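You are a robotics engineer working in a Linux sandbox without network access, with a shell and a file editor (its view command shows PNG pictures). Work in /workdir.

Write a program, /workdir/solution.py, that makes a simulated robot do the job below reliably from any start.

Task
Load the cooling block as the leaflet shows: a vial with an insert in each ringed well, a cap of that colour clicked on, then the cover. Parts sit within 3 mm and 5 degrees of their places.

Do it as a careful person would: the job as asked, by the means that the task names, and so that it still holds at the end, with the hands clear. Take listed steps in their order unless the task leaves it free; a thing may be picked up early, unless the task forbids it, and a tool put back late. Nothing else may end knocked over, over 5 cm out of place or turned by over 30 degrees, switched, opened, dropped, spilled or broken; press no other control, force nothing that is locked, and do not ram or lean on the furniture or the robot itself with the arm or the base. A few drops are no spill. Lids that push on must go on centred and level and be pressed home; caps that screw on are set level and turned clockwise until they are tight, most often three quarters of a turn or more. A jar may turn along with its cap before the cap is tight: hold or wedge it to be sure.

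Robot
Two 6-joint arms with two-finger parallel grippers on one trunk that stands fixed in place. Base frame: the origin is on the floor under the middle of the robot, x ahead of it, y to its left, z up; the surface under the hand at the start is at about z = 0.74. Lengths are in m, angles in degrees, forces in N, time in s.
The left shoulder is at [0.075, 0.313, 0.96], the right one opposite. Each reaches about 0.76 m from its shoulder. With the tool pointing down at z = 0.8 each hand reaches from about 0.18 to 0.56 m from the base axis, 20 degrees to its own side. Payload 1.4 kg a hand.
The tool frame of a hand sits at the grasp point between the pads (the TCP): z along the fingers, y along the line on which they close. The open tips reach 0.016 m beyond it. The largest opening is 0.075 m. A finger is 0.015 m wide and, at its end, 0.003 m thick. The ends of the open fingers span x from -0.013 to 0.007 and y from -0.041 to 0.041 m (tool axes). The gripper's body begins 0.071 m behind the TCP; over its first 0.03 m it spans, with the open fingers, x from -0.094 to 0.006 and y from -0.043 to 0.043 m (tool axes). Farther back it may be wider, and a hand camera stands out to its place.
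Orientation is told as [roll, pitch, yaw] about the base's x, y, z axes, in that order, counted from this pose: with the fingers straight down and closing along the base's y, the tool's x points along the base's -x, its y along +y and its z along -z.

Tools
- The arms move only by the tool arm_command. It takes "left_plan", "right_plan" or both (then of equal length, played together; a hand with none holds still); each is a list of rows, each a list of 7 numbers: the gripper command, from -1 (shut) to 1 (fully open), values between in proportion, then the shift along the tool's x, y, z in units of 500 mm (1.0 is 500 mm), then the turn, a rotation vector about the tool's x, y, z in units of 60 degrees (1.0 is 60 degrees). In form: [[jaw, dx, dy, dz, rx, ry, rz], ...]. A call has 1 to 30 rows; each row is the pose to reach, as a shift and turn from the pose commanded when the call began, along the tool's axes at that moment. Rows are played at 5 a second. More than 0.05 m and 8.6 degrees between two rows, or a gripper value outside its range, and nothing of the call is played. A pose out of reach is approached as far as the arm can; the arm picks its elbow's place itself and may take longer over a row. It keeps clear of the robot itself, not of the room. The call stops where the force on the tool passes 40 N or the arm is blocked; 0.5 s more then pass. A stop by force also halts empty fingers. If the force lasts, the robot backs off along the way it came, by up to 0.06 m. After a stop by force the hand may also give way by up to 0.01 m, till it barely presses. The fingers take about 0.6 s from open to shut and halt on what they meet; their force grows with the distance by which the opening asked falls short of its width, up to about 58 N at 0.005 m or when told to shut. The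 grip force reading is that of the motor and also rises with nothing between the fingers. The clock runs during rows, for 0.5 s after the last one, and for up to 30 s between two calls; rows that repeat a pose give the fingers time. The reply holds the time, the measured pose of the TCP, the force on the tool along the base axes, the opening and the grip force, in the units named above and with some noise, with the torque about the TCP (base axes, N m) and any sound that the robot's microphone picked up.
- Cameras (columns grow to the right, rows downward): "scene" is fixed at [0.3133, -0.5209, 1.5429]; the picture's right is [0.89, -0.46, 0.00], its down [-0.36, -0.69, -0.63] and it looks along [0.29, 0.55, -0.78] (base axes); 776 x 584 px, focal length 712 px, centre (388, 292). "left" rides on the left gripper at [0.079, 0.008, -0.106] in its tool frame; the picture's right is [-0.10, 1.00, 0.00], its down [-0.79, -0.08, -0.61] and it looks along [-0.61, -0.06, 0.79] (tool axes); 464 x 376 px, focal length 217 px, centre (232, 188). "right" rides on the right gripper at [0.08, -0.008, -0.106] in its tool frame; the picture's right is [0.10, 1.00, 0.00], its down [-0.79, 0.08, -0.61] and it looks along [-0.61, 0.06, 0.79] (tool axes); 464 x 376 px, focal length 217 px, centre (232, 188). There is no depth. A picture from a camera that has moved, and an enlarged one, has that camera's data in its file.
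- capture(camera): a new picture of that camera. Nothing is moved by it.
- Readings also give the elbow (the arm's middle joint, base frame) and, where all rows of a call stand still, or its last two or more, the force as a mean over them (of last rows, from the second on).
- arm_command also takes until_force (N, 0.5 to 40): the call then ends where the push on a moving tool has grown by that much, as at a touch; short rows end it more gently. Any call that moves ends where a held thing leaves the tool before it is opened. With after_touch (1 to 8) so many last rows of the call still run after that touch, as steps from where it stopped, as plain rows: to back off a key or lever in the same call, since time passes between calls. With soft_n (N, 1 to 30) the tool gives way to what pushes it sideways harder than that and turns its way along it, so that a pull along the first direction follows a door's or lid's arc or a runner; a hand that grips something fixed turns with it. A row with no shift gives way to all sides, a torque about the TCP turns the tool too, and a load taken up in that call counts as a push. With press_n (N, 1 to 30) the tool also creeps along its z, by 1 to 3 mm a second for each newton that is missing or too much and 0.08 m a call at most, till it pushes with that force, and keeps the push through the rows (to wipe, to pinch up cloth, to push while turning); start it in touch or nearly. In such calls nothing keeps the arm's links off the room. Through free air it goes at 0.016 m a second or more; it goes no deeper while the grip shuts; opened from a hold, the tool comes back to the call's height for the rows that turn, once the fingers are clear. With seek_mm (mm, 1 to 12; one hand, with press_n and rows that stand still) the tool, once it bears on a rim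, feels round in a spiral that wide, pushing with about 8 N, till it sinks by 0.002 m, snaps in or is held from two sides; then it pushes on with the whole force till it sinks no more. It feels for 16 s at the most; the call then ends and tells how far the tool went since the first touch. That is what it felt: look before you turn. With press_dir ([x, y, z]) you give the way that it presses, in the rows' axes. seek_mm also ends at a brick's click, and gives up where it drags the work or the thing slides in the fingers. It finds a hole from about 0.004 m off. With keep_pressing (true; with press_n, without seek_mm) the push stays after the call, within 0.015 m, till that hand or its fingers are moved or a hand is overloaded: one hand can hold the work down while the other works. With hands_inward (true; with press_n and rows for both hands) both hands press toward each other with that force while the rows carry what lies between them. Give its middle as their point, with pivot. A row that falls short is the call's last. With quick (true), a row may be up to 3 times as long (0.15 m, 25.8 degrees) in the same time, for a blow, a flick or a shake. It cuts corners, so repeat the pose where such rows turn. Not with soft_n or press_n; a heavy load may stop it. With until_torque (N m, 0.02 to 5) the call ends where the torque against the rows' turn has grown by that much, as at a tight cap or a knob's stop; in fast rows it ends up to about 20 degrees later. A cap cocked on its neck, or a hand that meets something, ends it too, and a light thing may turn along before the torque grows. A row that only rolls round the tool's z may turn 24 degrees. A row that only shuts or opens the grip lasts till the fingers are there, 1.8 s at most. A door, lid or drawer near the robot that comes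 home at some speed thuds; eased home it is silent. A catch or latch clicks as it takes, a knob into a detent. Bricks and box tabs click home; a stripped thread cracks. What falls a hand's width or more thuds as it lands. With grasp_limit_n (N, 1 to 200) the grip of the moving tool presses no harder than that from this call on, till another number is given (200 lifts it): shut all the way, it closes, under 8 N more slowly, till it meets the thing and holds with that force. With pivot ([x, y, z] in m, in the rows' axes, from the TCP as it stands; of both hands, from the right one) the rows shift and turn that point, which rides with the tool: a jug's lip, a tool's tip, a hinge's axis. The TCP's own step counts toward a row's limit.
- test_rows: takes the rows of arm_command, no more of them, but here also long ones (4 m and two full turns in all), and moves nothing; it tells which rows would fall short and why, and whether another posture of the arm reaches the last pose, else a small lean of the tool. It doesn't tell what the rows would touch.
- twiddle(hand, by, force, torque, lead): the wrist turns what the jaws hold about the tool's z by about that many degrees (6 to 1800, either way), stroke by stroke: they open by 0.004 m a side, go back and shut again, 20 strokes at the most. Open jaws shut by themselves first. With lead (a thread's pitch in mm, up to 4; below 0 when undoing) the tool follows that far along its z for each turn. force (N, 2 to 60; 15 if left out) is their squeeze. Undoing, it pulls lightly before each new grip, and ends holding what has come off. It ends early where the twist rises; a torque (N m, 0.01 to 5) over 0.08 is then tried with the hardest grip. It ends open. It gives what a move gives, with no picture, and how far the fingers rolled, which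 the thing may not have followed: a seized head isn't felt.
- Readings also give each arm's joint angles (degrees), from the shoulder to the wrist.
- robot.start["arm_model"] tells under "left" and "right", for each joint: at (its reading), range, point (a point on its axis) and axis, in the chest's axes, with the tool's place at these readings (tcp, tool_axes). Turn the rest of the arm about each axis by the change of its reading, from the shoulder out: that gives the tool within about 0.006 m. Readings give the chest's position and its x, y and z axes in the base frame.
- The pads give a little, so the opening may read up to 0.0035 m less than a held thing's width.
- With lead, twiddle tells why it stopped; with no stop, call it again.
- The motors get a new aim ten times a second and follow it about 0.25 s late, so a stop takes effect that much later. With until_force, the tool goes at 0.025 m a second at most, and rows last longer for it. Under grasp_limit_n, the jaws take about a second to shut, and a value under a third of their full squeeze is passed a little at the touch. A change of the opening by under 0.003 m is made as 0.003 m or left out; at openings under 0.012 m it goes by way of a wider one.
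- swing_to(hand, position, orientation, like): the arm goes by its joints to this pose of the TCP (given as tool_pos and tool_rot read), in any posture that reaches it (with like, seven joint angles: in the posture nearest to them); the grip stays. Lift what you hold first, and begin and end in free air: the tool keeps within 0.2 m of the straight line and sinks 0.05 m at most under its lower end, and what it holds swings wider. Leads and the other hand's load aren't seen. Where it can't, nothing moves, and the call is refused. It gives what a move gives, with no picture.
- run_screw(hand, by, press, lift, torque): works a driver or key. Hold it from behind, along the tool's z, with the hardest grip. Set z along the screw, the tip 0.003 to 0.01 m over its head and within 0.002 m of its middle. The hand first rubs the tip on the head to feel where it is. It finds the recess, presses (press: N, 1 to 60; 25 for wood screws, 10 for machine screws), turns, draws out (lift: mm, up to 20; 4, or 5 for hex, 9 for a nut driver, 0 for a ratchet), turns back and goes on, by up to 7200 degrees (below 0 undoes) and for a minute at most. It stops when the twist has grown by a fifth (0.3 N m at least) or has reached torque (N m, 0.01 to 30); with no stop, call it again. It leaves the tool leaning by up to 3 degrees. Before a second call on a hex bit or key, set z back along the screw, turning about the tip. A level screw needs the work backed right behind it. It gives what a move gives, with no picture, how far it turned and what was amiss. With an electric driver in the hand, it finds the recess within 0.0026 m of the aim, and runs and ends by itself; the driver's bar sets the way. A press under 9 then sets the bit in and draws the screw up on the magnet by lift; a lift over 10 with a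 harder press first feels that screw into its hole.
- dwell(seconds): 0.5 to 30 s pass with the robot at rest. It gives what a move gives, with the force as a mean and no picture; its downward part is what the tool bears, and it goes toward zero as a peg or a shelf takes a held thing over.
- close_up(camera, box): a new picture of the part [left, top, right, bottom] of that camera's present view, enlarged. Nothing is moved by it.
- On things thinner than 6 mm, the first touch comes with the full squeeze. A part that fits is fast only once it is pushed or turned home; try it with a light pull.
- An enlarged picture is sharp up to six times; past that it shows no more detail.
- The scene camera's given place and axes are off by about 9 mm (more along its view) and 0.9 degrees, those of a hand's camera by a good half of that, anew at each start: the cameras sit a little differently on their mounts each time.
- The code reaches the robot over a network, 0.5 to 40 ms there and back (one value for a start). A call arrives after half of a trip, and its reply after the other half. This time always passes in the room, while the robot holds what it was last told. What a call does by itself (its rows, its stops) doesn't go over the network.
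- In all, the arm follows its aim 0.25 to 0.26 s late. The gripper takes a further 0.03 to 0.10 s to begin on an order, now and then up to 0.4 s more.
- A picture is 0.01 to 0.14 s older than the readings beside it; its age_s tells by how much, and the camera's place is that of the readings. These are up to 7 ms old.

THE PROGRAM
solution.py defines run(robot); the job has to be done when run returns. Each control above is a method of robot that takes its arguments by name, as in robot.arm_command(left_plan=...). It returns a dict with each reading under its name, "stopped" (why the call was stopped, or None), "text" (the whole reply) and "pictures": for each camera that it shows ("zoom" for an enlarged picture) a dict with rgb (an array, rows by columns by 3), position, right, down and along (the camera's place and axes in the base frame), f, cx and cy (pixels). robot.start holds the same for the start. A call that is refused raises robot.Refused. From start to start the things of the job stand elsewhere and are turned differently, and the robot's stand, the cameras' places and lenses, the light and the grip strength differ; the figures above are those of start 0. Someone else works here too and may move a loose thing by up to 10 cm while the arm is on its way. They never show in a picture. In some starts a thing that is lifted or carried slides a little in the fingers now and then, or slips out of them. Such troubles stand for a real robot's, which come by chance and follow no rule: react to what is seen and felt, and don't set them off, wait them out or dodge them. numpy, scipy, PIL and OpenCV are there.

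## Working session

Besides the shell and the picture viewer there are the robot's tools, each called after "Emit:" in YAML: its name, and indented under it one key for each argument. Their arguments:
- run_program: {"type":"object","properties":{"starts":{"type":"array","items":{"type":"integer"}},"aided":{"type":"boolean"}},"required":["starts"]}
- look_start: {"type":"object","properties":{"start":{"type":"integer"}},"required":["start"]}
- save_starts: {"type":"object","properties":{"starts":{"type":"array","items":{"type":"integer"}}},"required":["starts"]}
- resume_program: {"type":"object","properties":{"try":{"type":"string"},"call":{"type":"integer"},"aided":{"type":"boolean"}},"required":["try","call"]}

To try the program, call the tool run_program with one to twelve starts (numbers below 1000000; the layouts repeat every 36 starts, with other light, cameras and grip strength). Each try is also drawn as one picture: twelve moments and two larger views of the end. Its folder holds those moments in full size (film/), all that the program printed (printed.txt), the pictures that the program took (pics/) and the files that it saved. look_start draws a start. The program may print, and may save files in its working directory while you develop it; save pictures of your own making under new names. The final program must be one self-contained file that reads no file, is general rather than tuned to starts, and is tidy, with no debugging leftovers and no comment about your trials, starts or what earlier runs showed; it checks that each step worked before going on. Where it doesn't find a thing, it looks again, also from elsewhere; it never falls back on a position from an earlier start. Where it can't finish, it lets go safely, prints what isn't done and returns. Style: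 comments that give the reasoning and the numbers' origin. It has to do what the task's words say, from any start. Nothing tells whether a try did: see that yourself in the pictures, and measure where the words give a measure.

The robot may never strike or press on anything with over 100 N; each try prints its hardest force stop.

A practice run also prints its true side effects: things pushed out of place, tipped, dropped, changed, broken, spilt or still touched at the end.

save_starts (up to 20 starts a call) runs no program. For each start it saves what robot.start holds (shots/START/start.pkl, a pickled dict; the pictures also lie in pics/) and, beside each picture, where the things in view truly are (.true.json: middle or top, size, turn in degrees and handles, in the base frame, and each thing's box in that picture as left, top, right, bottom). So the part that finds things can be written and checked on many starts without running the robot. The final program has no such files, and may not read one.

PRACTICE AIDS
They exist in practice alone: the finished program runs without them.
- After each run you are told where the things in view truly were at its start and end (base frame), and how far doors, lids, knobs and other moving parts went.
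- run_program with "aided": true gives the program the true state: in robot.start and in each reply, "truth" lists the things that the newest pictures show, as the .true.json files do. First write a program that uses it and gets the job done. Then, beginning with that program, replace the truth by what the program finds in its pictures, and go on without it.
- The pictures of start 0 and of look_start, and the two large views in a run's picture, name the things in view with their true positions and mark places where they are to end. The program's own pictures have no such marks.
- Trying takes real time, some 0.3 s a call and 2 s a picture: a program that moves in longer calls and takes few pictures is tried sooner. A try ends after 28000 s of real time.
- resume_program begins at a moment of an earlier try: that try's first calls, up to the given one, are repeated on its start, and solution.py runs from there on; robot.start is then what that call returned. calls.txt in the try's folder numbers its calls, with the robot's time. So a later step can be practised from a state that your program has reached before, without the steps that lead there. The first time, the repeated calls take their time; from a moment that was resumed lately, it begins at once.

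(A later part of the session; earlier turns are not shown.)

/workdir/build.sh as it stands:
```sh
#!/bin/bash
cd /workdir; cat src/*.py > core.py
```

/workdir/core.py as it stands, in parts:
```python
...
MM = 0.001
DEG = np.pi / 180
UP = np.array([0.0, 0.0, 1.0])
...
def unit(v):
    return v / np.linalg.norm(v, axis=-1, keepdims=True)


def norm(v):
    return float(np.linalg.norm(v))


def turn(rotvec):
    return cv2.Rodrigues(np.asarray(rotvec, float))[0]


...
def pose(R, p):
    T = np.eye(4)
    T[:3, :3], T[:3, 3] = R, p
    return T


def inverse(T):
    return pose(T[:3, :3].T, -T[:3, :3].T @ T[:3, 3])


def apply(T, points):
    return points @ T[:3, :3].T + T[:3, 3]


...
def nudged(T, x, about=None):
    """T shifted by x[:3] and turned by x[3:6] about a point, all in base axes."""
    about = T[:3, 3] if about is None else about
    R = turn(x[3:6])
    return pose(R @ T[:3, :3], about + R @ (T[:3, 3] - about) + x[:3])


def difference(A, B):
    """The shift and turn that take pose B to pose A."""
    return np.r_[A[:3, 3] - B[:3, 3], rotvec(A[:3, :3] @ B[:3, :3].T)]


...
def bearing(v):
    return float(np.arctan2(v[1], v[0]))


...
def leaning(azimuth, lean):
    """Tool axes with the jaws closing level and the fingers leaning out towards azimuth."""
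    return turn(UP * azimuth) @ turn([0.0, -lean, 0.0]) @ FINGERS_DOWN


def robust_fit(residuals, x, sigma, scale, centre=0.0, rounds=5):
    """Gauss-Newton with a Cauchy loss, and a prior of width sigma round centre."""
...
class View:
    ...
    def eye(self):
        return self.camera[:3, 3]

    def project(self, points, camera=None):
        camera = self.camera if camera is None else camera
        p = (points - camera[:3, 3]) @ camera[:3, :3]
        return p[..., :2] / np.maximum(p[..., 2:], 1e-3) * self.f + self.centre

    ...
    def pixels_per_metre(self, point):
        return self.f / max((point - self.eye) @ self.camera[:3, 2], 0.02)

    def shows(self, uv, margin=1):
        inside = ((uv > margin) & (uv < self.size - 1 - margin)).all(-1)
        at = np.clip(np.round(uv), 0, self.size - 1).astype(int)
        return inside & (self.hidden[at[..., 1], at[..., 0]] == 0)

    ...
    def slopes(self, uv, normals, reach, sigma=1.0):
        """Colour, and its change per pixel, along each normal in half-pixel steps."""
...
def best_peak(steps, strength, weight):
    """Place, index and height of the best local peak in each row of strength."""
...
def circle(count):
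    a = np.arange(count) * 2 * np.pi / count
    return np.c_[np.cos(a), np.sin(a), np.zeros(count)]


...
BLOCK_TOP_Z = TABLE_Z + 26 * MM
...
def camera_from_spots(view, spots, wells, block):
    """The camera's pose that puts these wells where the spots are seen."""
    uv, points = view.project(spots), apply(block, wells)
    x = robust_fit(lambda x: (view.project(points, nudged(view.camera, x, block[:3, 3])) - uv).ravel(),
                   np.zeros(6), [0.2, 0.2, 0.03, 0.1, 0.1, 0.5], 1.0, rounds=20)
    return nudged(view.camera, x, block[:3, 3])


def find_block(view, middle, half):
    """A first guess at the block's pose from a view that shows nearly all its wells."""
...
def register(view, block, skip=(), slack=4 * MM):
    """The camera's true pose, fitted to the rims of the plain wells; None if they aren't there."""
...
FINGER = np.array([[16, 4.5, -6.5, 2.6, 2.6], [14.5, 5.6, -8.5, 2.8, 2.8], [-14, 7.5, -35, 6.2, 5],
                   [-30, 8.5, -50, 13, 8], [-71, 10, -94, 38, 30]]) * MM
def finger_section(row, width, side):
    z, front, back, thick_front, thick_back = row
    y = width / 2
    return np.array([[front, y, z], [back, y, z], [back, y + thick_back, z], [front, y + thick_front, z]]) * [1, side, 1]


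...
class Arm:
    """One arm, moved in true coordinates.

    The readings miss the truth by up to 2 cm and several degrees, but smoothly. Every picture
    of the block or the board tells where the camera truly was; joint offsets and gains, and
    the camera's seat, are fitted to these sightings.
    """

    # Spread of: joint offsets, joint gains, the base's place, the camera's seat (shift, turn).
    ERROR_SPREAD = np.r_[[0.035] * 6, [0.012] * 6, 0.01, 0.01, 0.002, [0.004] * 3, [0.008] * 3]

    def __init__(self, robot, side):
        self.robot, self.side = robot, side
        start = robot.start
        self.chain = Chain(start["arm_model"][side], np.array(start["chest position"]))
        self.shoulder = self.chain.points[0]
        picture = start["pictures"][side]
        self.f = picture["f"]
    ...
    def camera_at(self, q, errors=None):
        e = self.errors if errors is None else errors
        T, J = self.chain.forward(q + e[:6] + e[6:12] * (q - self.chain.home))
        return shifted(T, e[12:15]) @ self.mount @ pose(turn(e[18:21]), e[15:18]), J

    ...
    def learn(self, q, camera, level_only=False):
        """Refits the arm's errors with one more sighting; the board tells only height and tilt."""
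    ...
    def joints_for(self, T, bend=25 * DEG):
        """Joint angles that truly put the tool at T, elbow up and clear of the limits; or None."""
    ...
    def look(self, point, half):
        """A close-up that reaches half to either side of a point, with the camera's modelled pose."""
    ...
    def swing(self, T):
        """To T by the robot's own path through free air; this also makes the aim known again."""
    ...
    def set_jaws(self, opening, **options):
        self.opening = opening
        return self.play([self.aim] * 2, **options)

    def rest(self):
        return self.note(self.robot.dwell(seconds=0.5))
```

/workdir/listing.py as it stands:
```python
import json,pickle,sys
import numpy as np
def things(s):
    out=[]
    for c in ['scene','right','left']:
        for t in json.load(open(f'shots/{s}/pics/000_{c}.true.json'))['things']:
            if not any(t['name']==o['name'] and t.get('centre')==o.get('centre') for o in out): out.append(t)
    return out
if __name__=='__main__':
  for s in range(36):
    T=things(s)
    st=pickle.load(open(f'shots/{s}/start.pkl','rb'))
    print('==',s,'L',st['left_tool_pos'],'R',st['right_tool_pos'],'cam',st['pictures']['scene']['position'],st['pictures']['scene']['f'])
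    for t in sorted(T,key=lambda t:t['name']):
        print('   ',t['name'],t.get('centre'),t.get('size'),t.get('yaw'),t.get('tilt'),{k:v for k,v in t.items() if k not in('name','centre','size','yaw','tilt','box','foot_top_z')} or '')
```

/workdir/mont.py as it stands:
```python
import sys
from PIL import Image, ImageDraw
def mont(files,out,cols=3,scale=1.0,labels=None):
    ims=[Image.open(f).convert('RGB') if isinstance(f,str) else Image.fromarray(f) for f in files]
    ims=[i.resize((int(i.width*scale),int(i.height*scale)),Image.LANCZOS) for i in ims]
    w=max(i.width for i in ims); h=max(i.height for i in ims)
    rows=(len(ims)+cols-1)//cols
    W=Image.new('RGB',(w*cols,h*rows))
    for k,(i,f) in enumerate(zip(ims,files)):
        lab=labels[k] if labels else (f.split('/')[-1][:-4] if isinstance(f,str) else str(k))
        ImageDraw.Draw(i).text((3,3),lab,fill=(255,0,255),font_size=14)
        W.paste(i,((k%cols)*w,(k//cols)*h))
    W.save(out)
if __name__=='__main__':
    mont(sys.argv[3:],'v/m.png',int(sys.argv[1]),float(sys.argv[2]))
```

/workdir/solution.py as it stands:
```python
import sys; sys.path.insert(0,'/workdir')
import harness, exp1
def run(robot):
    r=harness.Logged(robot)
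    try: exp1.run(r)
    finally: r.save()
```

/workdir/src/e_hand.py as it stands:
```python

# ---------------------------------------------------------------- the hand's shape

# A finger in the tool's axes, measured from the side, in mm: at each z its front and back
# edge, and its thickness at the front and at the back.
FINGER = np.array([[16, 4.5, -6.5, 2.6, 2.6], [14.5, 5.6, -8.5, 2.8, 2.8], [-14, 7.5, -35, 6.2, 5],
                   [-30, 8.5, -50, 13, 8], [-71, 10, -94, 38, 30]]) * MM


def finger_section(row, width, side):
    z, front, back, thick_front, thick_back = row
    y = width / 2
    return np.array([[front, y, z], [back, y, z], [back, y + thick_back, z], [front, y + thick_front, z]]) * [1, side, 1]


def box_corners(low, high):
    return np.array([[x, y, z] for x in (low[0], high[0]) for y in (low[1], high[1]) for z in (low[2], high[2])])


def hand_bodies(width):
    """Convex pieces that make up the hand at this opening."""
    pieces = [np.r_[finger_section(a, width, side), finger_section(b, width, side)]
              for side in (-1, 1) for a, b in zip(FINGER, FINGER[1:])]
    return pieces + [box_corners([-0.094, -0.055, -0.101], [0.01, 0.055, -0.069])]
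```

View /workdir/v/m.png

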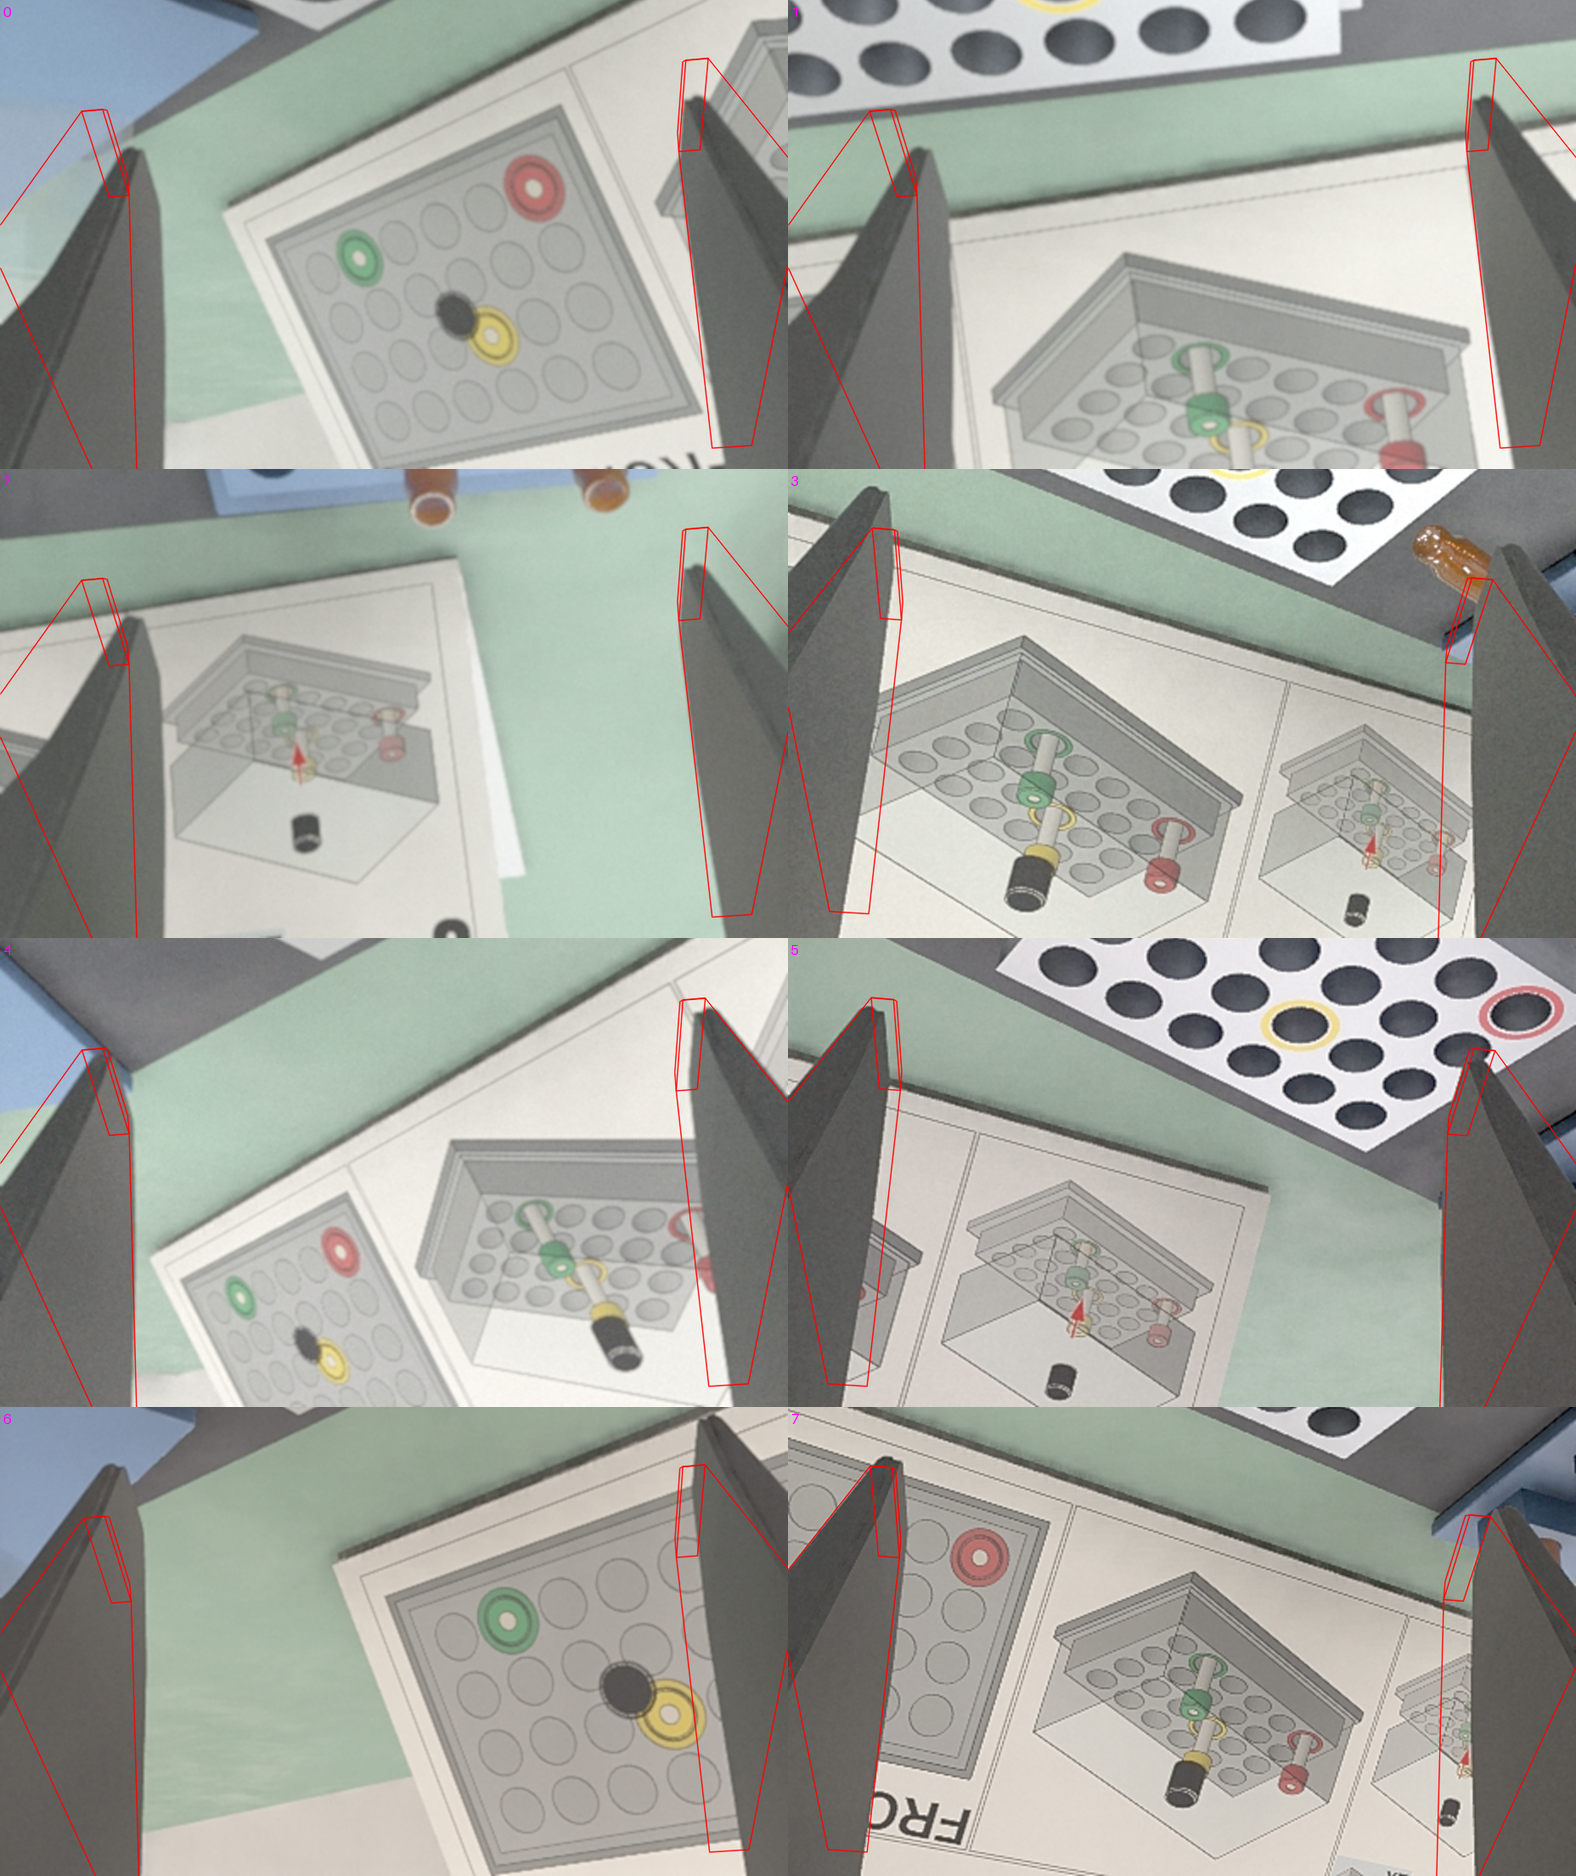

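```bash
cd /workdir; cat > src/d_outline.py <<'E'

# ---------------------------------------------------------------- fitting outlines

def motions(axes, shifts, turns):
    """Columns of likely motions: shifts along and turns about the given axes; zero means none."""
    M = np.zeros((6, 6))
    M[:3, :3], M[3:, 3:] = axes * shifts, axes * turns
    return M[:, np.abs(M).sum(0) > 0]


def trace(shape, T, view, slack):
    """How strongly an edge of this shape's look shows at each distance across its outline."""
    points, tangents, outward = shape.outline(T, view)
    keep = view.shows(view.project(points), 3)
    if keep.sum() < 3:
        return None
    points = points[keep]
    uv, normals = view.normals(points, tangents[keep], outward[keep])
    reach = max(slack * view.pixels_per_metre(points.mean(0)), 2.0)
    steps, colour, slope = view.slopes(uv, normals, reach)
    level = ndimage.uniform_filter1d(ndimage.maximum_filter1d(colour.mean(2), 17, axis=1), 13, axis=1)
    contrast = np.linalg.norm(slope, axis=2)
    like = shape.looks(colour)
    inside, outside = np.roll(like, 5, axis=1), np.roll(like, -5, axis=1)
    merit = inside * (1 - 0.6 * outside) * contrast / (contrast + 0.06 * level + 0.002)
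    return dict(view=view, points=points, uv=uv, normals=normals, steps=steps, reach=reach,
                contrast=contrast, merit=merit)


def fit_outline(shape, T, views, freedom, about, slack):
    """Moves a shape from T, within its freedom, till its outline lies on edges in all views.

    A trial of many poses finds the right edges among others; least squares then refine it.
    Gives the pose, and for each view the share of the visible outline that lies on an edge.
    """
    def placed(z):
        return nudged(T, freedom @ z, about)

    def shift_per_unit(t, z):
        own = apply(inverse(placed(z)), t["points"])
        moved = [t["view"].project(apply(placed(z + 1e-3 * e), own)) for e in np.eye(len(z))]
        return ((np.array(moved) - t["uv"]) * t["normals"]).sum(2).T / 1e-3

    z = np.zeros(freedom.shape[1])
    random = np.random.default_rng(0)
    for spread in (1.3, 0.35):
        trials = np.r_[[0 * z], spread * random.normal(size=(2500, len(z)))]
        score = -0.5 * ((z + trials) ** 2).sum(1)
        for t in filter(None, (trace(shape, placed(z), view, slack * spread) for view in views)):
            merit = ndimage.gaussian_filter1d(t["merit"], max(t["reach"] / 10, 1), axis=1, mode="constant")
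            merit[:, [0, -1]] = 0
            k = np.clip(np.round(2 * (shift_per_unit(t, z) @ trials.T - t["steps"][0])), 0, len(t["steps"]) - 1)
            score += np.take_along_axis(merit, k.astype(int), 1).sum(0)
        z = z + trials[score.argmax()]
    for narrow in (max(slack / 6, 0.7 * MM), 0.5 * MM, 0.35 * MM):
        rows, offsets, groups = [np.zeros((0, len(z)))], [np.zeros(0)], []
        for view in views:
            t = trace(shape, placed(z), view, narrow)
            good = np.zeros(0, bool)
            if t:
                near = np.exp(-0.5 * (t["steps"] / t["reach"]) ** 2)
                offset, k, _ = best_peak(t["steps"], t["contrast"], near * t["merit"] / (t["contrast"] + 1e-9))
                good = t["merit"][np.arange(len(k)), k] > 0.15
                rows.append(shift_per_unit(t, z)[good])
                offsets.append(offset[good])
            groups.append(good)
        J, r, last = np.concatenate(rows), np.concatenate(offsets), z
        z = robust_fit(lambda z: J @ (z - last) - r, z, np.ones(len(z)), 0.8, rounds=8)
    agree = np.split(np.abs(J @ (z - last) - r) < 1.3, np.cumsum([g.sum() for g in groups])[:-1])
    return placed(z), [a.sum() / max(len(g), 12) for a, g in zip(agree, groups)]


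def along_line(a, b, spacing):
    count = max(int(norm(b - a) / spacing), 1)
    return a + (np.arange(count)[:, None] + 0.5) / count * (b - a)


def straight_edges(T, edges, spacing):
    """Points, tangents and outward directions of edges given as (from, to, outward)."""
    lines = [along_line(a, b, spacing) for a, b, _ in edges]
    tangents = np.concatenate([np.tile(unit(b - a), (len(p), 1)) for (a, b, _), p in zip(edges, lines)])
    outward = np.concatenate([np.tile(out, (len(p), 1)) for (_, _, out), p in zip(edges, lines)])
    return apply(T, np.concatenate(lines)), tangents @ T[:3, :3].T, outward @ T[:3, :3].T
E
cat >> src/e_hand.py <<'E'


class Fingers:
    """The outline of the open fingers' ends, as their own camera sees it."""

    def __init__(self, width):
        self.edges = []
        for side in (-1, 1):
            tip, bevel, stem = (finger_section(row, width, side) for row in FINGER[:3])
            out = np.array([0.0, side, 0.0])
            self.edges += [(tip[0], tip[3], np.array([1.0, 0, 1])), (tip[0], tip[1], -out),
                           (bevel[1], stem[1], -out), (bevel[3], (bevel[3] + 2 * stem[3]) / 3, out)]

    def outline(self, T, view):
        return straight_edges(T, self.edges, 0.6 * MM)

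    @staticmethod
    def looks(colour):
        return np.clip((0.2 - colour.max(-1)) / 0.08, 0, 1)
E
./build.sh
cat > viz.py <<'E'
from core import *
def draw(view,items,zoom=2,gamma=0.8):
    im=cv2.resize(view.rgb,None,fx=zoom,fy=zoom,interpolation=cv2.INTER_CUBIC)
    im=(255*(im/255.)**gamma).astype(np.uint8)
    for pts,col in items:
        uv=view.project(pts); ok=view.shows(uv)
        for (u,v),o in zip((uv+.5)*zoom-.5,ok):
            if abs(u)<5000 and abs(v)<5000: cv2.circle(im,(int(u*16),int(v*16)),14 if o else 8,col if o else (128,0,128),-1,cv2.LINE_AA,4)
    return im
E
cat > t3.py <<'E'
import pickle,time
from core import *
from viz import draw
from mont import mont
data=pickle.load(open('fingers.pkl','rb'))
ims=[]
for s,sd,v,w,m in data:
    v.camera=m; v.hidden[:]=0; F=Fingers(w); t=time.time()
    T,q=fit_outline(F,np.eye(4),[v],motions(np.eye(3),[4*MM]*3,[0,0,.006]),np.zeros(3),8*MM)
    print(s,sd,(difference(T,np.eye(4))*1000).round(2),np.round(q,2),round(time.time()-t,2))
    im=draw(v,[(F.outline(T,v)[0],(255,0,0))],3)
    cs=[]
    for side in (-1,1):
        u,vv=(v.project(apply(T,np.array([0,side*w/2,.010])))*3).astype(int)
        cs.append(np.pad(im,((300,300),(300,300),(0,0)))[vv+300-130:vv+300+270,u+300-100:u+300+100])
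    ims.append(np.hstack(cs))
mont(ims[::2],'v/m.png',4,1)
E
python t3.py
```

```text
1 left [-9.27  2.21  3.36  0.    0.    8.32] [0.66] 0.11
1 left [-9.28  2.33  3.15  0.    0.   13.89] [0.7] 0.04
1 left [-9.32  2.1   3.63  0.    0.    5.85] [0.7] 0.04
1 right [ 8.34  0.91 -6.49  0.    0.   22.75] [0.64] 0.06
1 right [ 8.28  0.8  -6.14  0.    0.   18.2 ] [0.61] 0.05
35 left [-0.2   1.03 -3.3   0.    0.   -7.81] [0.67] 0.05
35 left [-0.19  1.06 -3.3   0.    0.   -6.84] [0.67] 0.04
35 left [-0.18  1.   -3.41  0.    0.   -8.68] [0.69] 0.04
35 right [-0.31 -0.82 -3.53  0.    0.   16.09] [0.67] 0.05
35 right [-0.3  -0.78 -3.57  0.    0.   17.88] [0.68] 0.04
30 left [ 4.84  2.4   2.43  0.    0.   -4.79] [0.65] 0.1
30 left [ 4.79  2.42  2.51  0.    0.   -4.34] [0.66] 0.08
30 left [ 4.82  2.4   2.46  0.    0.   -5.13] [0.65] 0.08
30 right [ 3.8   2.27 -5.21  0.    0.   15.28] [0.66] 0.04
30 right [ 3.8   2.28 -5.22  0.    0.   15.6 ] [0.66] 0.04
```

View /workdir/v/m.png

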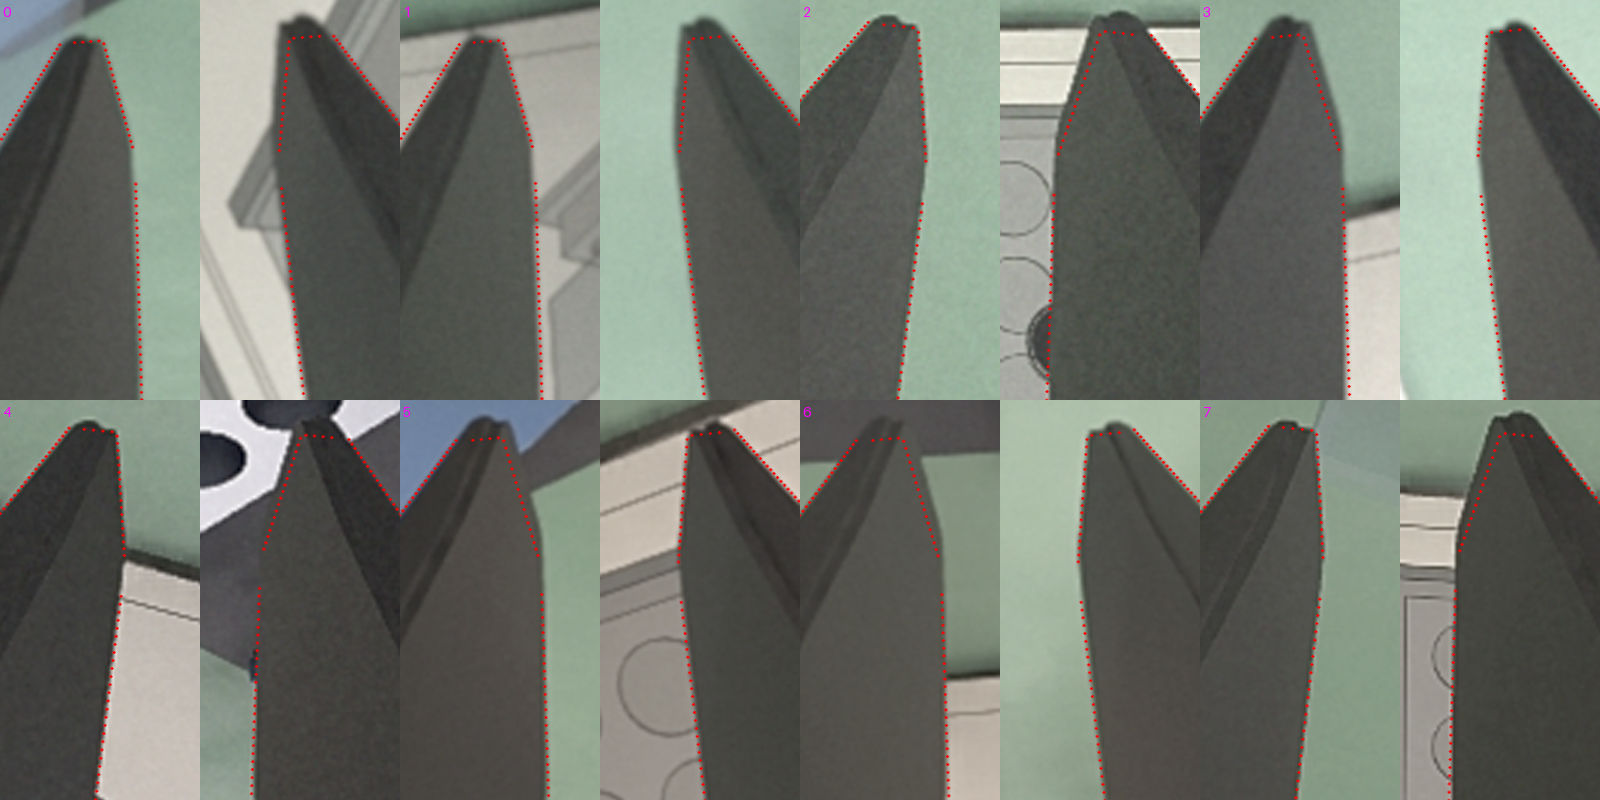

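```bash
cd /workdir; python - <<'E'
import pickle,json,numpy as np
st=pickle.load(open('shots/0/start.pkl','rb'))
print(st['arm_model']['left']['range'],st['arm_model']['left']['axis'])
from listing import things
for t in things(1): print({k:v for k,v in t.items() if k!='box'})
P=[(pickle.load(open(f'shots/{s}/start.pkl','rb'))) for s in range(36)]
for k in ('left_tool_pos','right_tool_pos'):
    a=np.array([p[k] for p in P]); print(k,a.min(0),a.max(0))
E
head -20 runs/010_start1/calls.txt
```

```text
[[-148.0, 173.0], [-88.0, 118.0], [0.0, 0.0], [2.0, 175.0], [-88.0, 88.0], [2.0, 178.0], [-118.0, 118.0]] [[0.0, 0.0, -1.0], [-0.6665, 0.7455, 0.0], [0.0, 0.0, 0.0], [-0.6665, 0.7455, 0.0], [-0.6665, 0.7455, 0.0], [0.7455, 0.6665, 0.0101], [0.0018, -0.0171, 0.9999]]
{'name': 'amber vial', 'centre': [0.535, 0.239, 0.77], 'size': [0.015, 0.015, 0.045], 'yaw': -91.0, 'tilt': 0, 'foot_top_z': [0.748, 0.793]}
{'name': 'vial insert', 'centre': [0.491, 0.24, 0.768], 'size': [0.008, 0.008, 0.041], 'yaw': -91.0, 'tilt': 0, 'foot_top_z': [0.748, 0.789]}
{'name': 'amber vial', 'centre': [0.534, 0.194, 0.77], 'size': [0.015, 0.015, 0.045], 'yaw': -91.0, 'tilt': 0, 'foot_top_z': [0.748, 0.793]}
{'name': 'vial insert', 'centre': [0.49, 0.195, 0.768], 'size': [0.008, 0.008, 0.041], 'yaw': -91.0, 'tilt': 0, 'foot_top_z': [0.748, 0.789]}
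{'name': 'amber vial', 'centre': [0.523, 0.103, 0.747], 'size': [0.015, 0.015, 0.045], 'yaw': -10.0, 'tilt': 91, 'foot_top_z': [0.74, 0.755]}
{'name': 'vial insert', 'centre': [0.49, 0.15, 0.768], 'size': [0.008, 0.008, 0.041], 'yaw': -91.0, 'tilt': 0, 'foot_top_z': [0.748, 0.789]}
{'name': 'clear block cover', 'centre': [0.496, -0.23, 0.783], 'size': [0.136, 0.094, 0.071], 'yaw': -166.0, 'tilt': 0, 'foot_top_z': [0.748, 0.819]}
{'name': 'red snap cap', 'centre': [0.45, 0.151, 0.752], 'size': [0.016, 0.016, 0.009], 'yaw': -91.0, 'tilt': 0, 'foot_top_z': [0.748, 0.757]}
{'name': 'yellow snap cap', 'centre': [0.451, 0.241, 0.752], 'size': [0.016, 0.016, 0.009], 'yaw': -91.0, 'tilt': 0, 'foot_top_z': [0.748, 0.757]}
{'name': 'green snap cap', 'centre': [0.45, 0.196, 0.752], 'size': [0.016, 0.016, 0.009], 'yaw': -91.0, 'tilt': 0, 'foot_top_z': [0.748, 0.757]}
{'name': 'vial board', 'centre': [0.498, 0.195, 0.752], 'size': [0.136, 0.132, 0.024], 'yaw': -91.0, 'tilt': 0, 'foot_top_z': [0.74, 0.764]}
{'name': 'vial cooling block', 'centre': [0.49, -0.01, 0.753], 'size': [0.142, 0.1, 0.026], 'yaw': -90.0, 'tilt': 0, 'foot_top_z': [0.74, 0.766]}
{'name': 'cover board', 'centre': [0.498, -0.191, 0.744], 'size': [0.156, 0.114, 0.008], 'yaw': -84.0, 'tilt': 0, 'foot_top_z': [0.74, 0.748]}
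{'name': 'yellow duster', 'centre': [0.608, 0.396, 0.757], 'corners': [[0.503, 0.356, 0.757], [0.734, 0.325, 0.75], [0.692, 0.491, 0.746], [0.499, 0.466, 0.756]], 'top_z': 0.795, 'own_corners': [[0.501, 0.466, 0.741], [0.505, 0.363, 0.741], [0.697, 0.387, 0.741], [0.648, 0.505, 0.741]], 'lies_open': 0.33}
left_tool_pos [0.2112 0.1596 0.9603] [0.3676 0.582  1.0241]
right_tool_pos [ 0.2597 -0.1968  0.9603] [ 3.7580e-01 -8.0000e-04  1.0131e+00]
1 1.2 s swing_to
2 2.5 s swing_to
3 3.5 s dwell
4 3.5 s close_up
5 3.6 s close_up
6 3.7 s close_up
7 3.8 s close_up
8 4.8 s swing_to
9 5.9 s dwell
10 5.9 s close_up
11 6.0 s close_up
12 7.0 s swing_to
13 8.0 s dwell
14 8.0 s close_up
15 8.2 s close_up
16 9.1 s swing_to
17 10.2 s dwell
18 10.2 s close_up
19 10.2 s close_up
20 10.3 s close_up
```

```bash
cd /workdir; sed -i 's/\[0.012\] \* 6, 0.01, 0.01, 0.002/[0.012] * 6, 0.02, 0.02, 0.002/' src/f_arm.py; sed -i 's/\[0.004\] \* 3, \[0.008\] \* 3\]/[0.005] * 3, [0.008] * 3]/' src/f_arm.py; ./build.sh
cat > exp2.py <<'E'
from core import *
import json
def run(robot):
    views=[]
    T={t['name']:t for t in robot.start['truth']}
    L,R=Arm(robot,'left'),Arm(robot,'right')
    def shot(a,name,P,half):
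        v=a.look(np.array(P),half); views.append((name,a.side,v,a.width)); return v
    def go(a,P,az,lean):
        nat=bearing(P-a.shoulder)
        for l in (lean,lean+5,lean+10,lean+15):
            G=pose(leaning(nat+az*DEG,l*DEG),P)
            if a.joints_for(G) is not None:
                try: a.swing(G); a.rest(); return True
                except robot.Refused as e: print('refused',e); return False
        print('no reach',P,az,lean); return False
    R.swing(pose(leaning(0,0),[0.36,-0.33,0.98]))
    L.swing(pose(leaning(-20*DEG,5*DEG),[0.44,0.12,0.95])); L.rest()
    b=np.array(T['vial cooling block']['centre']); b[2]=BLOCK_TOP_Z
    B=pose(turn(-UP*np.pi/2),b)
    rings=[0,14,4]
    def reg(a,coarse):
        if coarse:
            v=shot(a,'find',b,.16); r=find_block(v,b,.16)
            if r: a.learn(v.q,camera_from_spots(v,r[1],r[2]*np.sign(r[0][:3,0]@B[:3,0]),B))
        v=shot(a,'block',b,.09); C=register(v,B,rings,6*MM); v.true=C
        print(a.side,None if C is None else (difference(C,a.camera_at(v.q)[0])*1000).round(1))
        if C is not None: a.learn(v.q,C)
    reg(L,1)
    for k,(off,az,lean) in enumerate([((-.05,.06,.12),0,20),((-.03,0,.08),-15,32),((-.03,.03,.08),25,28),((-.05,.2,.16),-25,5),((-.02,.17,.085),-35,30),((0,.22,.07),-45,25),((-.02,0,.05),0,30),((0,-.03,.06),10,35),((-.03,.05,.05),-10,25),((-.08,.1,.1),0,10)]):
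        if go(L,b+off,az,lean): reg(L,k<3)
        if k==2:
            for w in (.075,.04,.016,.075):
                L.set_jaws(w); L.rest(); shot(L,'fingers',apply(L.tool,np.array([0,0,.008])),.05)
    for off,az,lean in [((-.05,.2,.16),0,0),((-.02,.14,.15),25,5),((-.02,.26,.15),-25,5)]:
        if go(L,b+off,az,lean): shot(L,'survey',b+[0,.2,-.01],.17)
    for k,t in enumerate([t for t in robot.start['truth'] if t['name'] in('amber vial','vial insert','red snap cap','green snap cap')][::2]):
        p=np.array(t['centre'])
        if go(L,np.r_[p[:2],.83],(0,-20,20)[k%3],28):
            v=shot(L,'part',p,.06); v.thing=t
    L.swing(pose(leaning(0,0),[0.36,0.33,0.98]))
    for k,(off,az,lean) in enumerate([((-.1,-.1,.18),0,10),((-.06,-.05,.12),0,25),((-.04,-.02,.1),-25,30),((-.04,-.02,.1),20,30),((-.05,-.17,.14),25,10)]):
        if go(R,b+off,az,lean): reg(R,k<3)
        if k==2:
            for w in (.075,.04,.016,.075):
                R.set_jaws(w); R.rest(); shot(R,'fingers',apply(R.tool,np.array([0,0,.008])),.05)
    p=np.array(T['clear block cover']['centre']) if 'clear block cover' in T else b+[0,-.2,0]
    for off,az,lean in [((-.05,0,.16),0,0),((-.03,0,.12),30,15),((-.03,0,.12),-30,15)]:
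        if go(R,p+off,az,lean): shot(R,'cover',p,.12)
    return views,B,L,R
E
sed -i 's/exp1/exp2/g' solution.py
```

```text
(no output)
```

Emit:
run_program:
  starts: [37,49,71,47]
  aided: true

```text
start 37: the program ran to its end; ended at 76 s after 111 calls; force stops 0; side effects: none; picture: runs/011_start37/film.png
truly, at the start (base frame, m): amber vial middle [0.535, 0.239, 0.77], turned -91.0 degrees; vial insert middle [0.491, 0.24, 0.768], turned -91.0 degrees; amber vial middle [0.534, 0.194, 0.77], turned -91.0 degrees; vial insert middle [0.49, 0.195, 0.768], turned -91.0 degrees; amber vial middle [0.523, 0.103, 0.747], turned -10.0 degrees; vial insert middle [0.49, 0.15, 0.768], turned -91.0 degrees; clear block cover middle [0.496, -0.23, 0.783], turned -166.0 degrees; red snap cap middle [0.45, 0.151, 0.752], turned -91.0 degrees; yellow snap cap middle [0.451, 0.241, 0.752], turned -91.0 degrees; green snap cap middle [0.45, 0.196, 0.752], turned -91.0 degrees; vial board middle [0.498, 0.195, 0.752], turned -91.0 degrees; vial cooling block middle [0.49, -0.01, 0.753], turned -90.0 degrees; cover board middle [0.498, -0.191, 0.744], turned -84.0 degrees; yellow duster middle [0.608, 0.396, 0.757], its own corners [[0.501, 0.466, 0.741], [0.505, 0.363, 0.741], [0.697, 0.387, 0.741], [0.648, 0.505, 0.741]], 33% lying open; vial set leaflet middle [0.706, -0.003, 0.873], turned -85.0 degrees
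truly, at the end (base frame, m): amber vial middle [0.535, 0.239, 0.77], turned -91.0 degrees; vial insert middle [0.491, 0.24, 0.768], turned -91.0 degrees; amber vial middle [0.534, 0.194, 0.77], turned -91.0 degrees; vial insert middle [0.49, 0.195, 0.768], turned -91.0 degrees; amber vial middle [0.523, 0.103, 0.747], turned -10.0 degrees; vial insert middle [0.49, 0.15, 0.768], turned -91.0 degrees; clear block cover middle [0.496, -0.23, 0.783], turned -166.0 degrees; red snap cap middle [0.45, 0.151, 0.752], turned -91.0 degrees; yellow snap cap middle [0.451, 0.241, 0.752], turned -91.0 degrees; green snap cap middle [0.45, 0.196, 0.752], turned -91.0 degrees; cover board middle [0.498, -0.191, 0.744], turned -84.0 degrees; vial cooling block middle [0.49, -0.01, 0.753], turned -90.0 degrees; vial board middle [0.498, 0.195, 0.752], turned -91.0 degrees; vial set leaflet middle [0.706, -0.003, 0.873], turned -85.0 degrees; yellow duster middle [0.608, 0.396, 0.757], its own corners [[0.501, 0.466, 0.741], [0.505, 0.363, 0.741], [0.697, 0.387, 0.741], [0.648, 0.505, 0.741]], 33% lying open
left [-0.8  0.3 -0.3 -0.2 -2.  -0.6]
left [ 1.1  0.2 -0.6  3.  -0.4 -2.8]
left [ 2.5  0.6 -0.4  4.1 -1.9  0.1]
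left [-0.2  1.1 -0.2 -0.1  0.4 -1.1]
left [ 0.3 -0.5  0.4 -2.1 -5.   4.2]
left [ 1.5 -2.3  1.1 -3.1 -4.  -5.5]
left [ 0.7 -0.5  1.  -2.6 -2.8  2.8]
left [-0.1  0.3 -0.2  1.7  0.4 -5.6]
left [ 1.   1.7 -0.   0.5  0.4 -2.2]
left [ 0.7  0.8 -0.1  2.2 -0.8  1.1]
left [-1.1 -0.4 -0.4  0.9 -0.3 -1.2]
right [ 0.9  0.2  2.8 -1.   5.7 -0.7]
right [ 0.4 -1.4  0.3 -0.1  2.4 -0.6]
right [-0.1 -1.1  0.1 -0.8  1.3  1. ]
right [-0.8  0.4  0.4 -1.7  2.9  2.1]
right [ 0.7 -0.2  0.3  3.5 -0.7 -5.9]

start 49: the program ran to its end; ended at 74 s after 111 calls; force stops 0; side effects: none; picture: runs/011_start49/film.png
truly, at the start (base frame, m): amber vial middle [0.546, 0.157, 0.77], turned 169.0 degrees; vial insert middle [0.482, 0.138, 0.768], turned -87.0 degrees; amber vial middle [0.528, 0.095, 0.77], turned -87.0 degrees; vial insert middle [0.484, 0.093, 0.768], turned -87.0 degrees; amber vial middle [0.455, 0.024, 0.77], turned -33.0 degrees; vial insert middle [0.487, 0.048, 0.768], turned -87.0 degrees; clear block cover middle [0.456, -0.289, 0.783], turned -116.0 degrees; red snap cap middle [0.457, 0.059, 0.752], turned 119.0 degrees; yellow snap cap middle [0.442, 0.136, 0.752], turned -87.0 degrees; green snap cap middle [0.549, 0.125, 0.752], turned -95.0 degrees; vial cooling block middle [0.49, -0.11, 0.753], turned -90.0 degrees; cover board middle [0.462, -0.322, 0.744], turned -86.0 degrees; vial board middle [0.492, 0.093, 0.752], turned -87.0 degrees; vial set leaflet middle [0.718, -0.14, 0.873], turned -96.0 degrees; yellow duster middle [0.608, 0.296, 0.757], its own corners [[0.501, 0.366, 0.741], [0.505, 0.263, 0.741], [0.697, 0.287, 0.741], [0.648, 0.405, 0.741]], 33% lying open
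truly, at the end (base frame, m): amber vial middle [0.546, 0.157, 0.77], turned 169.0 degrees; vial insert middle [0.482, 0.138, 0.768], turned -87.0 degrees; amber vial middle [0.528, 0.095, 0.77], turned -87.0 degrees; vial insert middle [0.484, 0.093, 0.768], turned -87.0 degrees; amber vial middle [0.455, 0.024, 0.77], turned -33.0 degrees; vial insert middle [0.487, 0.048, 0.768], turned -87.0 degrees; clear block cover middle [0.456, -0.289, 0.783], turned -116.0 degrees; red snap cap middle [0.457, 0.059, 0.752], turned 119.0 degrees; yellow snap cap middle [0.442, 0.136, 0.752], turned -87.0 degrees; green snap cap middle [0.549, 0.125, 0.752], turned -95.0 degrees; cover board middle [0.462, -0.322, 0.744], turned -86.0 degrees; vial cooling block middle [0.49, -0.11, 0.753], turned -90.0 degrees; vial set leaflet middle [0.718, -0.14, 0.873], turned -96.0 degrees; yellow duster middle [0.608, 0.296, 0.757], its own corners [[0.501, 0.366, 0.741], [0.505, 0.263, 0.741], [0.697, 0.287, 0.741], [0.648, 0.405, 0.741]], 33% lying open; vial board middle [0.492, 0.093, 0.752], turned -87.0 degrees
left [-0.   0.2 -0.3 -0.8 -0.4  0.2]
left [ 0.3 -0.6  0.   3.6  1.  -0.8]
left [1.1 0.3 0.5 4.1 2.  1.1]
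left [ 0.1  2.7 -0.4 -0.5 -1.8 -0.2]
left [ 0.6 -0.8 -0.2 -0.6  0.1  5.6]
left [ 0.2 -2.4  1.1 -1.2 -0.2 -4.3]
left [ 0.2 -0.8  1.2 -1.7  0.2  1.6]
left [-0.3 -0.3  0.  -0.3 -0.6 -5.8]
left [ 1.5  1.7  0.5 -0.9 -0.8 -1.8]
left [ 0.3  0.7 -0.3  1.9 -1.   0.6]
left [ 0.5  0.9 -0.7  1.1 -0.5  3.1]
right [-0.   0.3  0.2 -2.8  0.5  0.3]
right [ 1.6 -0.6 -0.7 -3.6 -0.1 -1. ]
right [ 1.4 -0.2 -0.6 -2.4  0.6  0.8]
right [ 1.9  0.6 -0.1 -4.1  1.   1.7]
right [-0.5 -0.5  0.6  5.9 -0.7 -5.7]

start 71: the program ran to its end; ended at 77 s after 111 calls; force stops 0; side effects: none; picture: runs/011_start71/film.png
truly, at the start (base frame, m): amber vial middle [0.437, 0.211, 0.77], turned -52.0 degrees; vial insert middle [0.483, 0.226, 0.768], turned -86.0 degrees; amber vial middle [0.53, 0.184, 0.77], turned -86.0 degrees; vial insert middle [0.486, 0.181, 0.768], turned -86.0 degrees; amber vial middle [0.533, 0.139, 0.77], turned -86.0 degrees; vial insert middle [0.489, 0.136, 0.768], turned -86.0 degrees; clear block cover middle [0.482, -0.28, 0.783], turned 82.0 degrees; red snap cap middle [0.449, 0.133, 0.752], turned -86.0 degrees; yellow snap cap middle [0.438, 0.255, 0.748], turned -177.0 degrees; green snap cap middle [0.446, 0.178, 0.752], turned -86.0 degrees; vial cooling block middle [0.49, -0.01, 0.753], turned -90.0 degrees; cover board middle [0.481, -0.229, 0.744], turned -120.0 degrees; vial board middle [0.494, 0.181, 0.752], turned -86.0 degrees; yellow duster middle [0.608, 0.396, 0.757], its own corners [[0.501, 0.466, 0.741], [0.505, 0.363, 0.741], [0.697, 0.387, 0.741], [0.648, 0.505, 0.741]], 33% lying open; vial set leaflet middle [0.739, -0.116, 0.873], turned -78.0 degrees
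truly, at the end (base frame, m): amber vial middle [0.437, 0.211, 0.77], turned -52.0 degrees; vial insert middle [0.483, 0.226, 0.768], turned -86.0 degrees; amber vial middle [0.53, 0.184, 0.77], turned -86.0 degrees; vial insert middle [0.486, 0.181, 0.768], turned -86.0 degrees; amber vial middle [0.533, 0.139, 0.77], turned -86.0 degrees; vial insert middle [0.489, 0.136, 0.768], turned -86.0 degrees; clear block cover middle [0.482, -0.28, 0.783], turned 82.0 degrees; red snap cap middle [0.449, 0.133, 0.752], turned -86.0 degrees; yellow snap cap middle [0.438, 0.255, 0.748], turned -177.0 degrees; green snap cap middle [0.446, 0.178, 0.752], turned -86.0 degrees; cover board middle [0.481, -0.229, 0.744], turned -120.0 degrees; vial board middle [0.494, 0.181, 0.752], turned -86.0 degrees; vial cooling block middle [0.49, -0.01, 0.753], turned -90.0 degrees; vial set leaflet middle [0.739, -0.116, 0.873], turned -78.0 degrees; yellow duster middle [0.608, 0.396, 0.757], its own corners [[0.501, 0.466, 0.741], [0.505, 0.363, 0.741], [0.697, 0.387, 0.741], [0.648, 0.505, 0.741]], 33% lying open
left [-0.2 -0.4 -0.2  2.3 -0.9 -0.1]
left [ 0.8  0.3 -0.5  5.3  0.3 -1.7]
left [ 1.4  1.3 -0.5  4.2  0.2 -2. ]
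left [ 0.8  0.3 -0.5 -0.1 -1.7 -2.2]
left [-0.1 -0.1  0.6 -4.2 -1.5  4.8]
left [ 1.6 -1.9  1.4 -3.9 -2.8 -7.3]
left [ 1.  -0.4  1.3 -3.2 -1.5 -1.4]
left [-0.4 -0.5 -0.6  2.7 -0.2 -7.6]
left [ 1.2  1.2 -0.5  1.3  0.2 -3.7]
left [ 0.4  0.4 -0.2  2.9 -0.6  0.2]
left [-0.5 -1.1 -0.6  1.2 -0.4  0.2]
right [ 0.5  0.2  0.8 -6.3 16.7  4.2]
right [ 2.6 -1.8 -0.3 -6.3  0.2  1.2]
right [ 2.5 -1.2 -0.2 -5.   0.6  3. ]
right [-0.1 -0.4  0.2 -2.2  0.8  4.3]
right [-0.6  0.3  1.   7.3 -1.8 -7.1]

start 47: the program ran to its end; ended at 74 s after 111 calls; force stops 0; side effects: none; picture: runs/011_start47/film.png
truly, at the start (base frame, m): amber vial middle [0.53, 0.14, 0.77], turned -87.0 degrees; vial insert middle [0.486, 0.138, 0.768], turned -87.0 degrees; amber vial middle [0.513, 0.092, 0.77], turned 92.0 degrees; vial insert middle [0.489, 0.093, 0.768], turned -87.0 degrees; amber vial middle [0.515, 0.051, 0.77], turned -90.0 degrees; vial insert middle [0.492, 0.048, 0.768], turned -87.0 degrees; clear block cover middle [0.527, -0.278, 0.782], turned -107.0 degrees; red snap cap middle [0.452, 0.046, 0.752], turned -87.0 degrees; yellow snap cap middle [0.446, 0.135, 0.752], turned -87.0 degrees; green snap cap middle [0.449, 0.091, 0.752], turned -87.0 degrees; vial cooling block middle [0.49, -0.11, 0.753], turned -90.0 degrees; cover board middle [0.479, -0.316, 0.744], turned -82.0 degrees; vial board middle [0.497, 0.093, 0.752], turned -87.0 degrees; yellow duster middle [0.608, 0.296, 0.757], its own corners [[0.501, 0.366, 0.741], [0.505, 0.263, 0.741], [0.697, 0.287, 0.741], [0.648, 0.405, 0.741]], 33% lying open
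truly, at the end (base frame, m): amber vial middle [0.53, 0.14, 0.77], turned -87.0 degrees; vial insert middle [0.486, 0.138, 0.768], turned -87.0 degrees; amber vial middle [0.513, 0.092, 0.77], turned 92.0 degrees; vial insert middle [0.489, 0.093, 0.768], turned -87.0 degrees; amber vial middle [0.515, 0.051, 0.77], turned -90.0 degrees; vial insert middle [0.492, 0.048, 0.768], turned -87.0 degrees; clear block cover middle [0.527, -0.278, 0.782], turned -107.0 degrees; red snap cap middle [0.452, 0.046, 0.752], turned -87.0 degrees; yellow snap cap middle [0.446, 0.135, 0.752], turned -87.0 degrees; green snap cap middle [0.449, 0.091, 0.752], turned -87.0 degrees; cover board middle [0.479, -0.316, 0.744], turned -82.0 degrees; vial cooling block middle [0.49, -0.11, 0.753], turned -90.0 degrees; vial set leaflet middle [0.74, -0.125, 0.873], turned -94.0 degrees; yellow duster middle [0.608, 0.296, 0.757], its own corners [[0.501, 0.366, 0.741], [0.505, 0.263, 0.741], [0.697, 0.287, 0.741], [0.648, 0.405, 0.741]], 33% lying open; vial board middle [0.497, 0.093, 0.752], turned -87.0 degrees
left [ 0.1 -0.4  0.4  3.3 -0.3 -0. ]
left [-0.8  1.2 -0.9  5.6 -0.5 -0.8]
left [ 0.1  2.9 -0.5  2.9 -0.   1. ]
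left [ 0.3  1.5 -0.5  0.  -0.2 -0.1]
left [ 0.5 -1.   0.3 -2.1 -2.7  6.1]
left [ 0.2 -1.5  0.6 -4.2 -0.9 -4.8]
left [ 0.4 -0.3  1.3 -4.6 -1.2  0.8]
left [-0.9 -0.2  0.1 -0.5 -1.  -7.4]
left [ 1.3  1.8  0.6 -1.3 -1.1 -2.6]
left [-0.2  0.7 -0.2  2.  -1.2 -0.8]
left [-0.4 -0.1 -0.7  2.7 -0.8  2.2]
right [-0.2  0.6  0.2 -1.5 -0.5 -0.6]
right [ 0.2 -0.7  0.8 -1.8  0.4 -0.7]
right [-0.2 -1.   0.5 -0.1  5.3 -0.4]
right [ 0.1  1.3 -0.1 -3.8 -5.9  1.1]
right [ 0.4 -0.8 -0.3  2.8 -3.1 -6.2]
```

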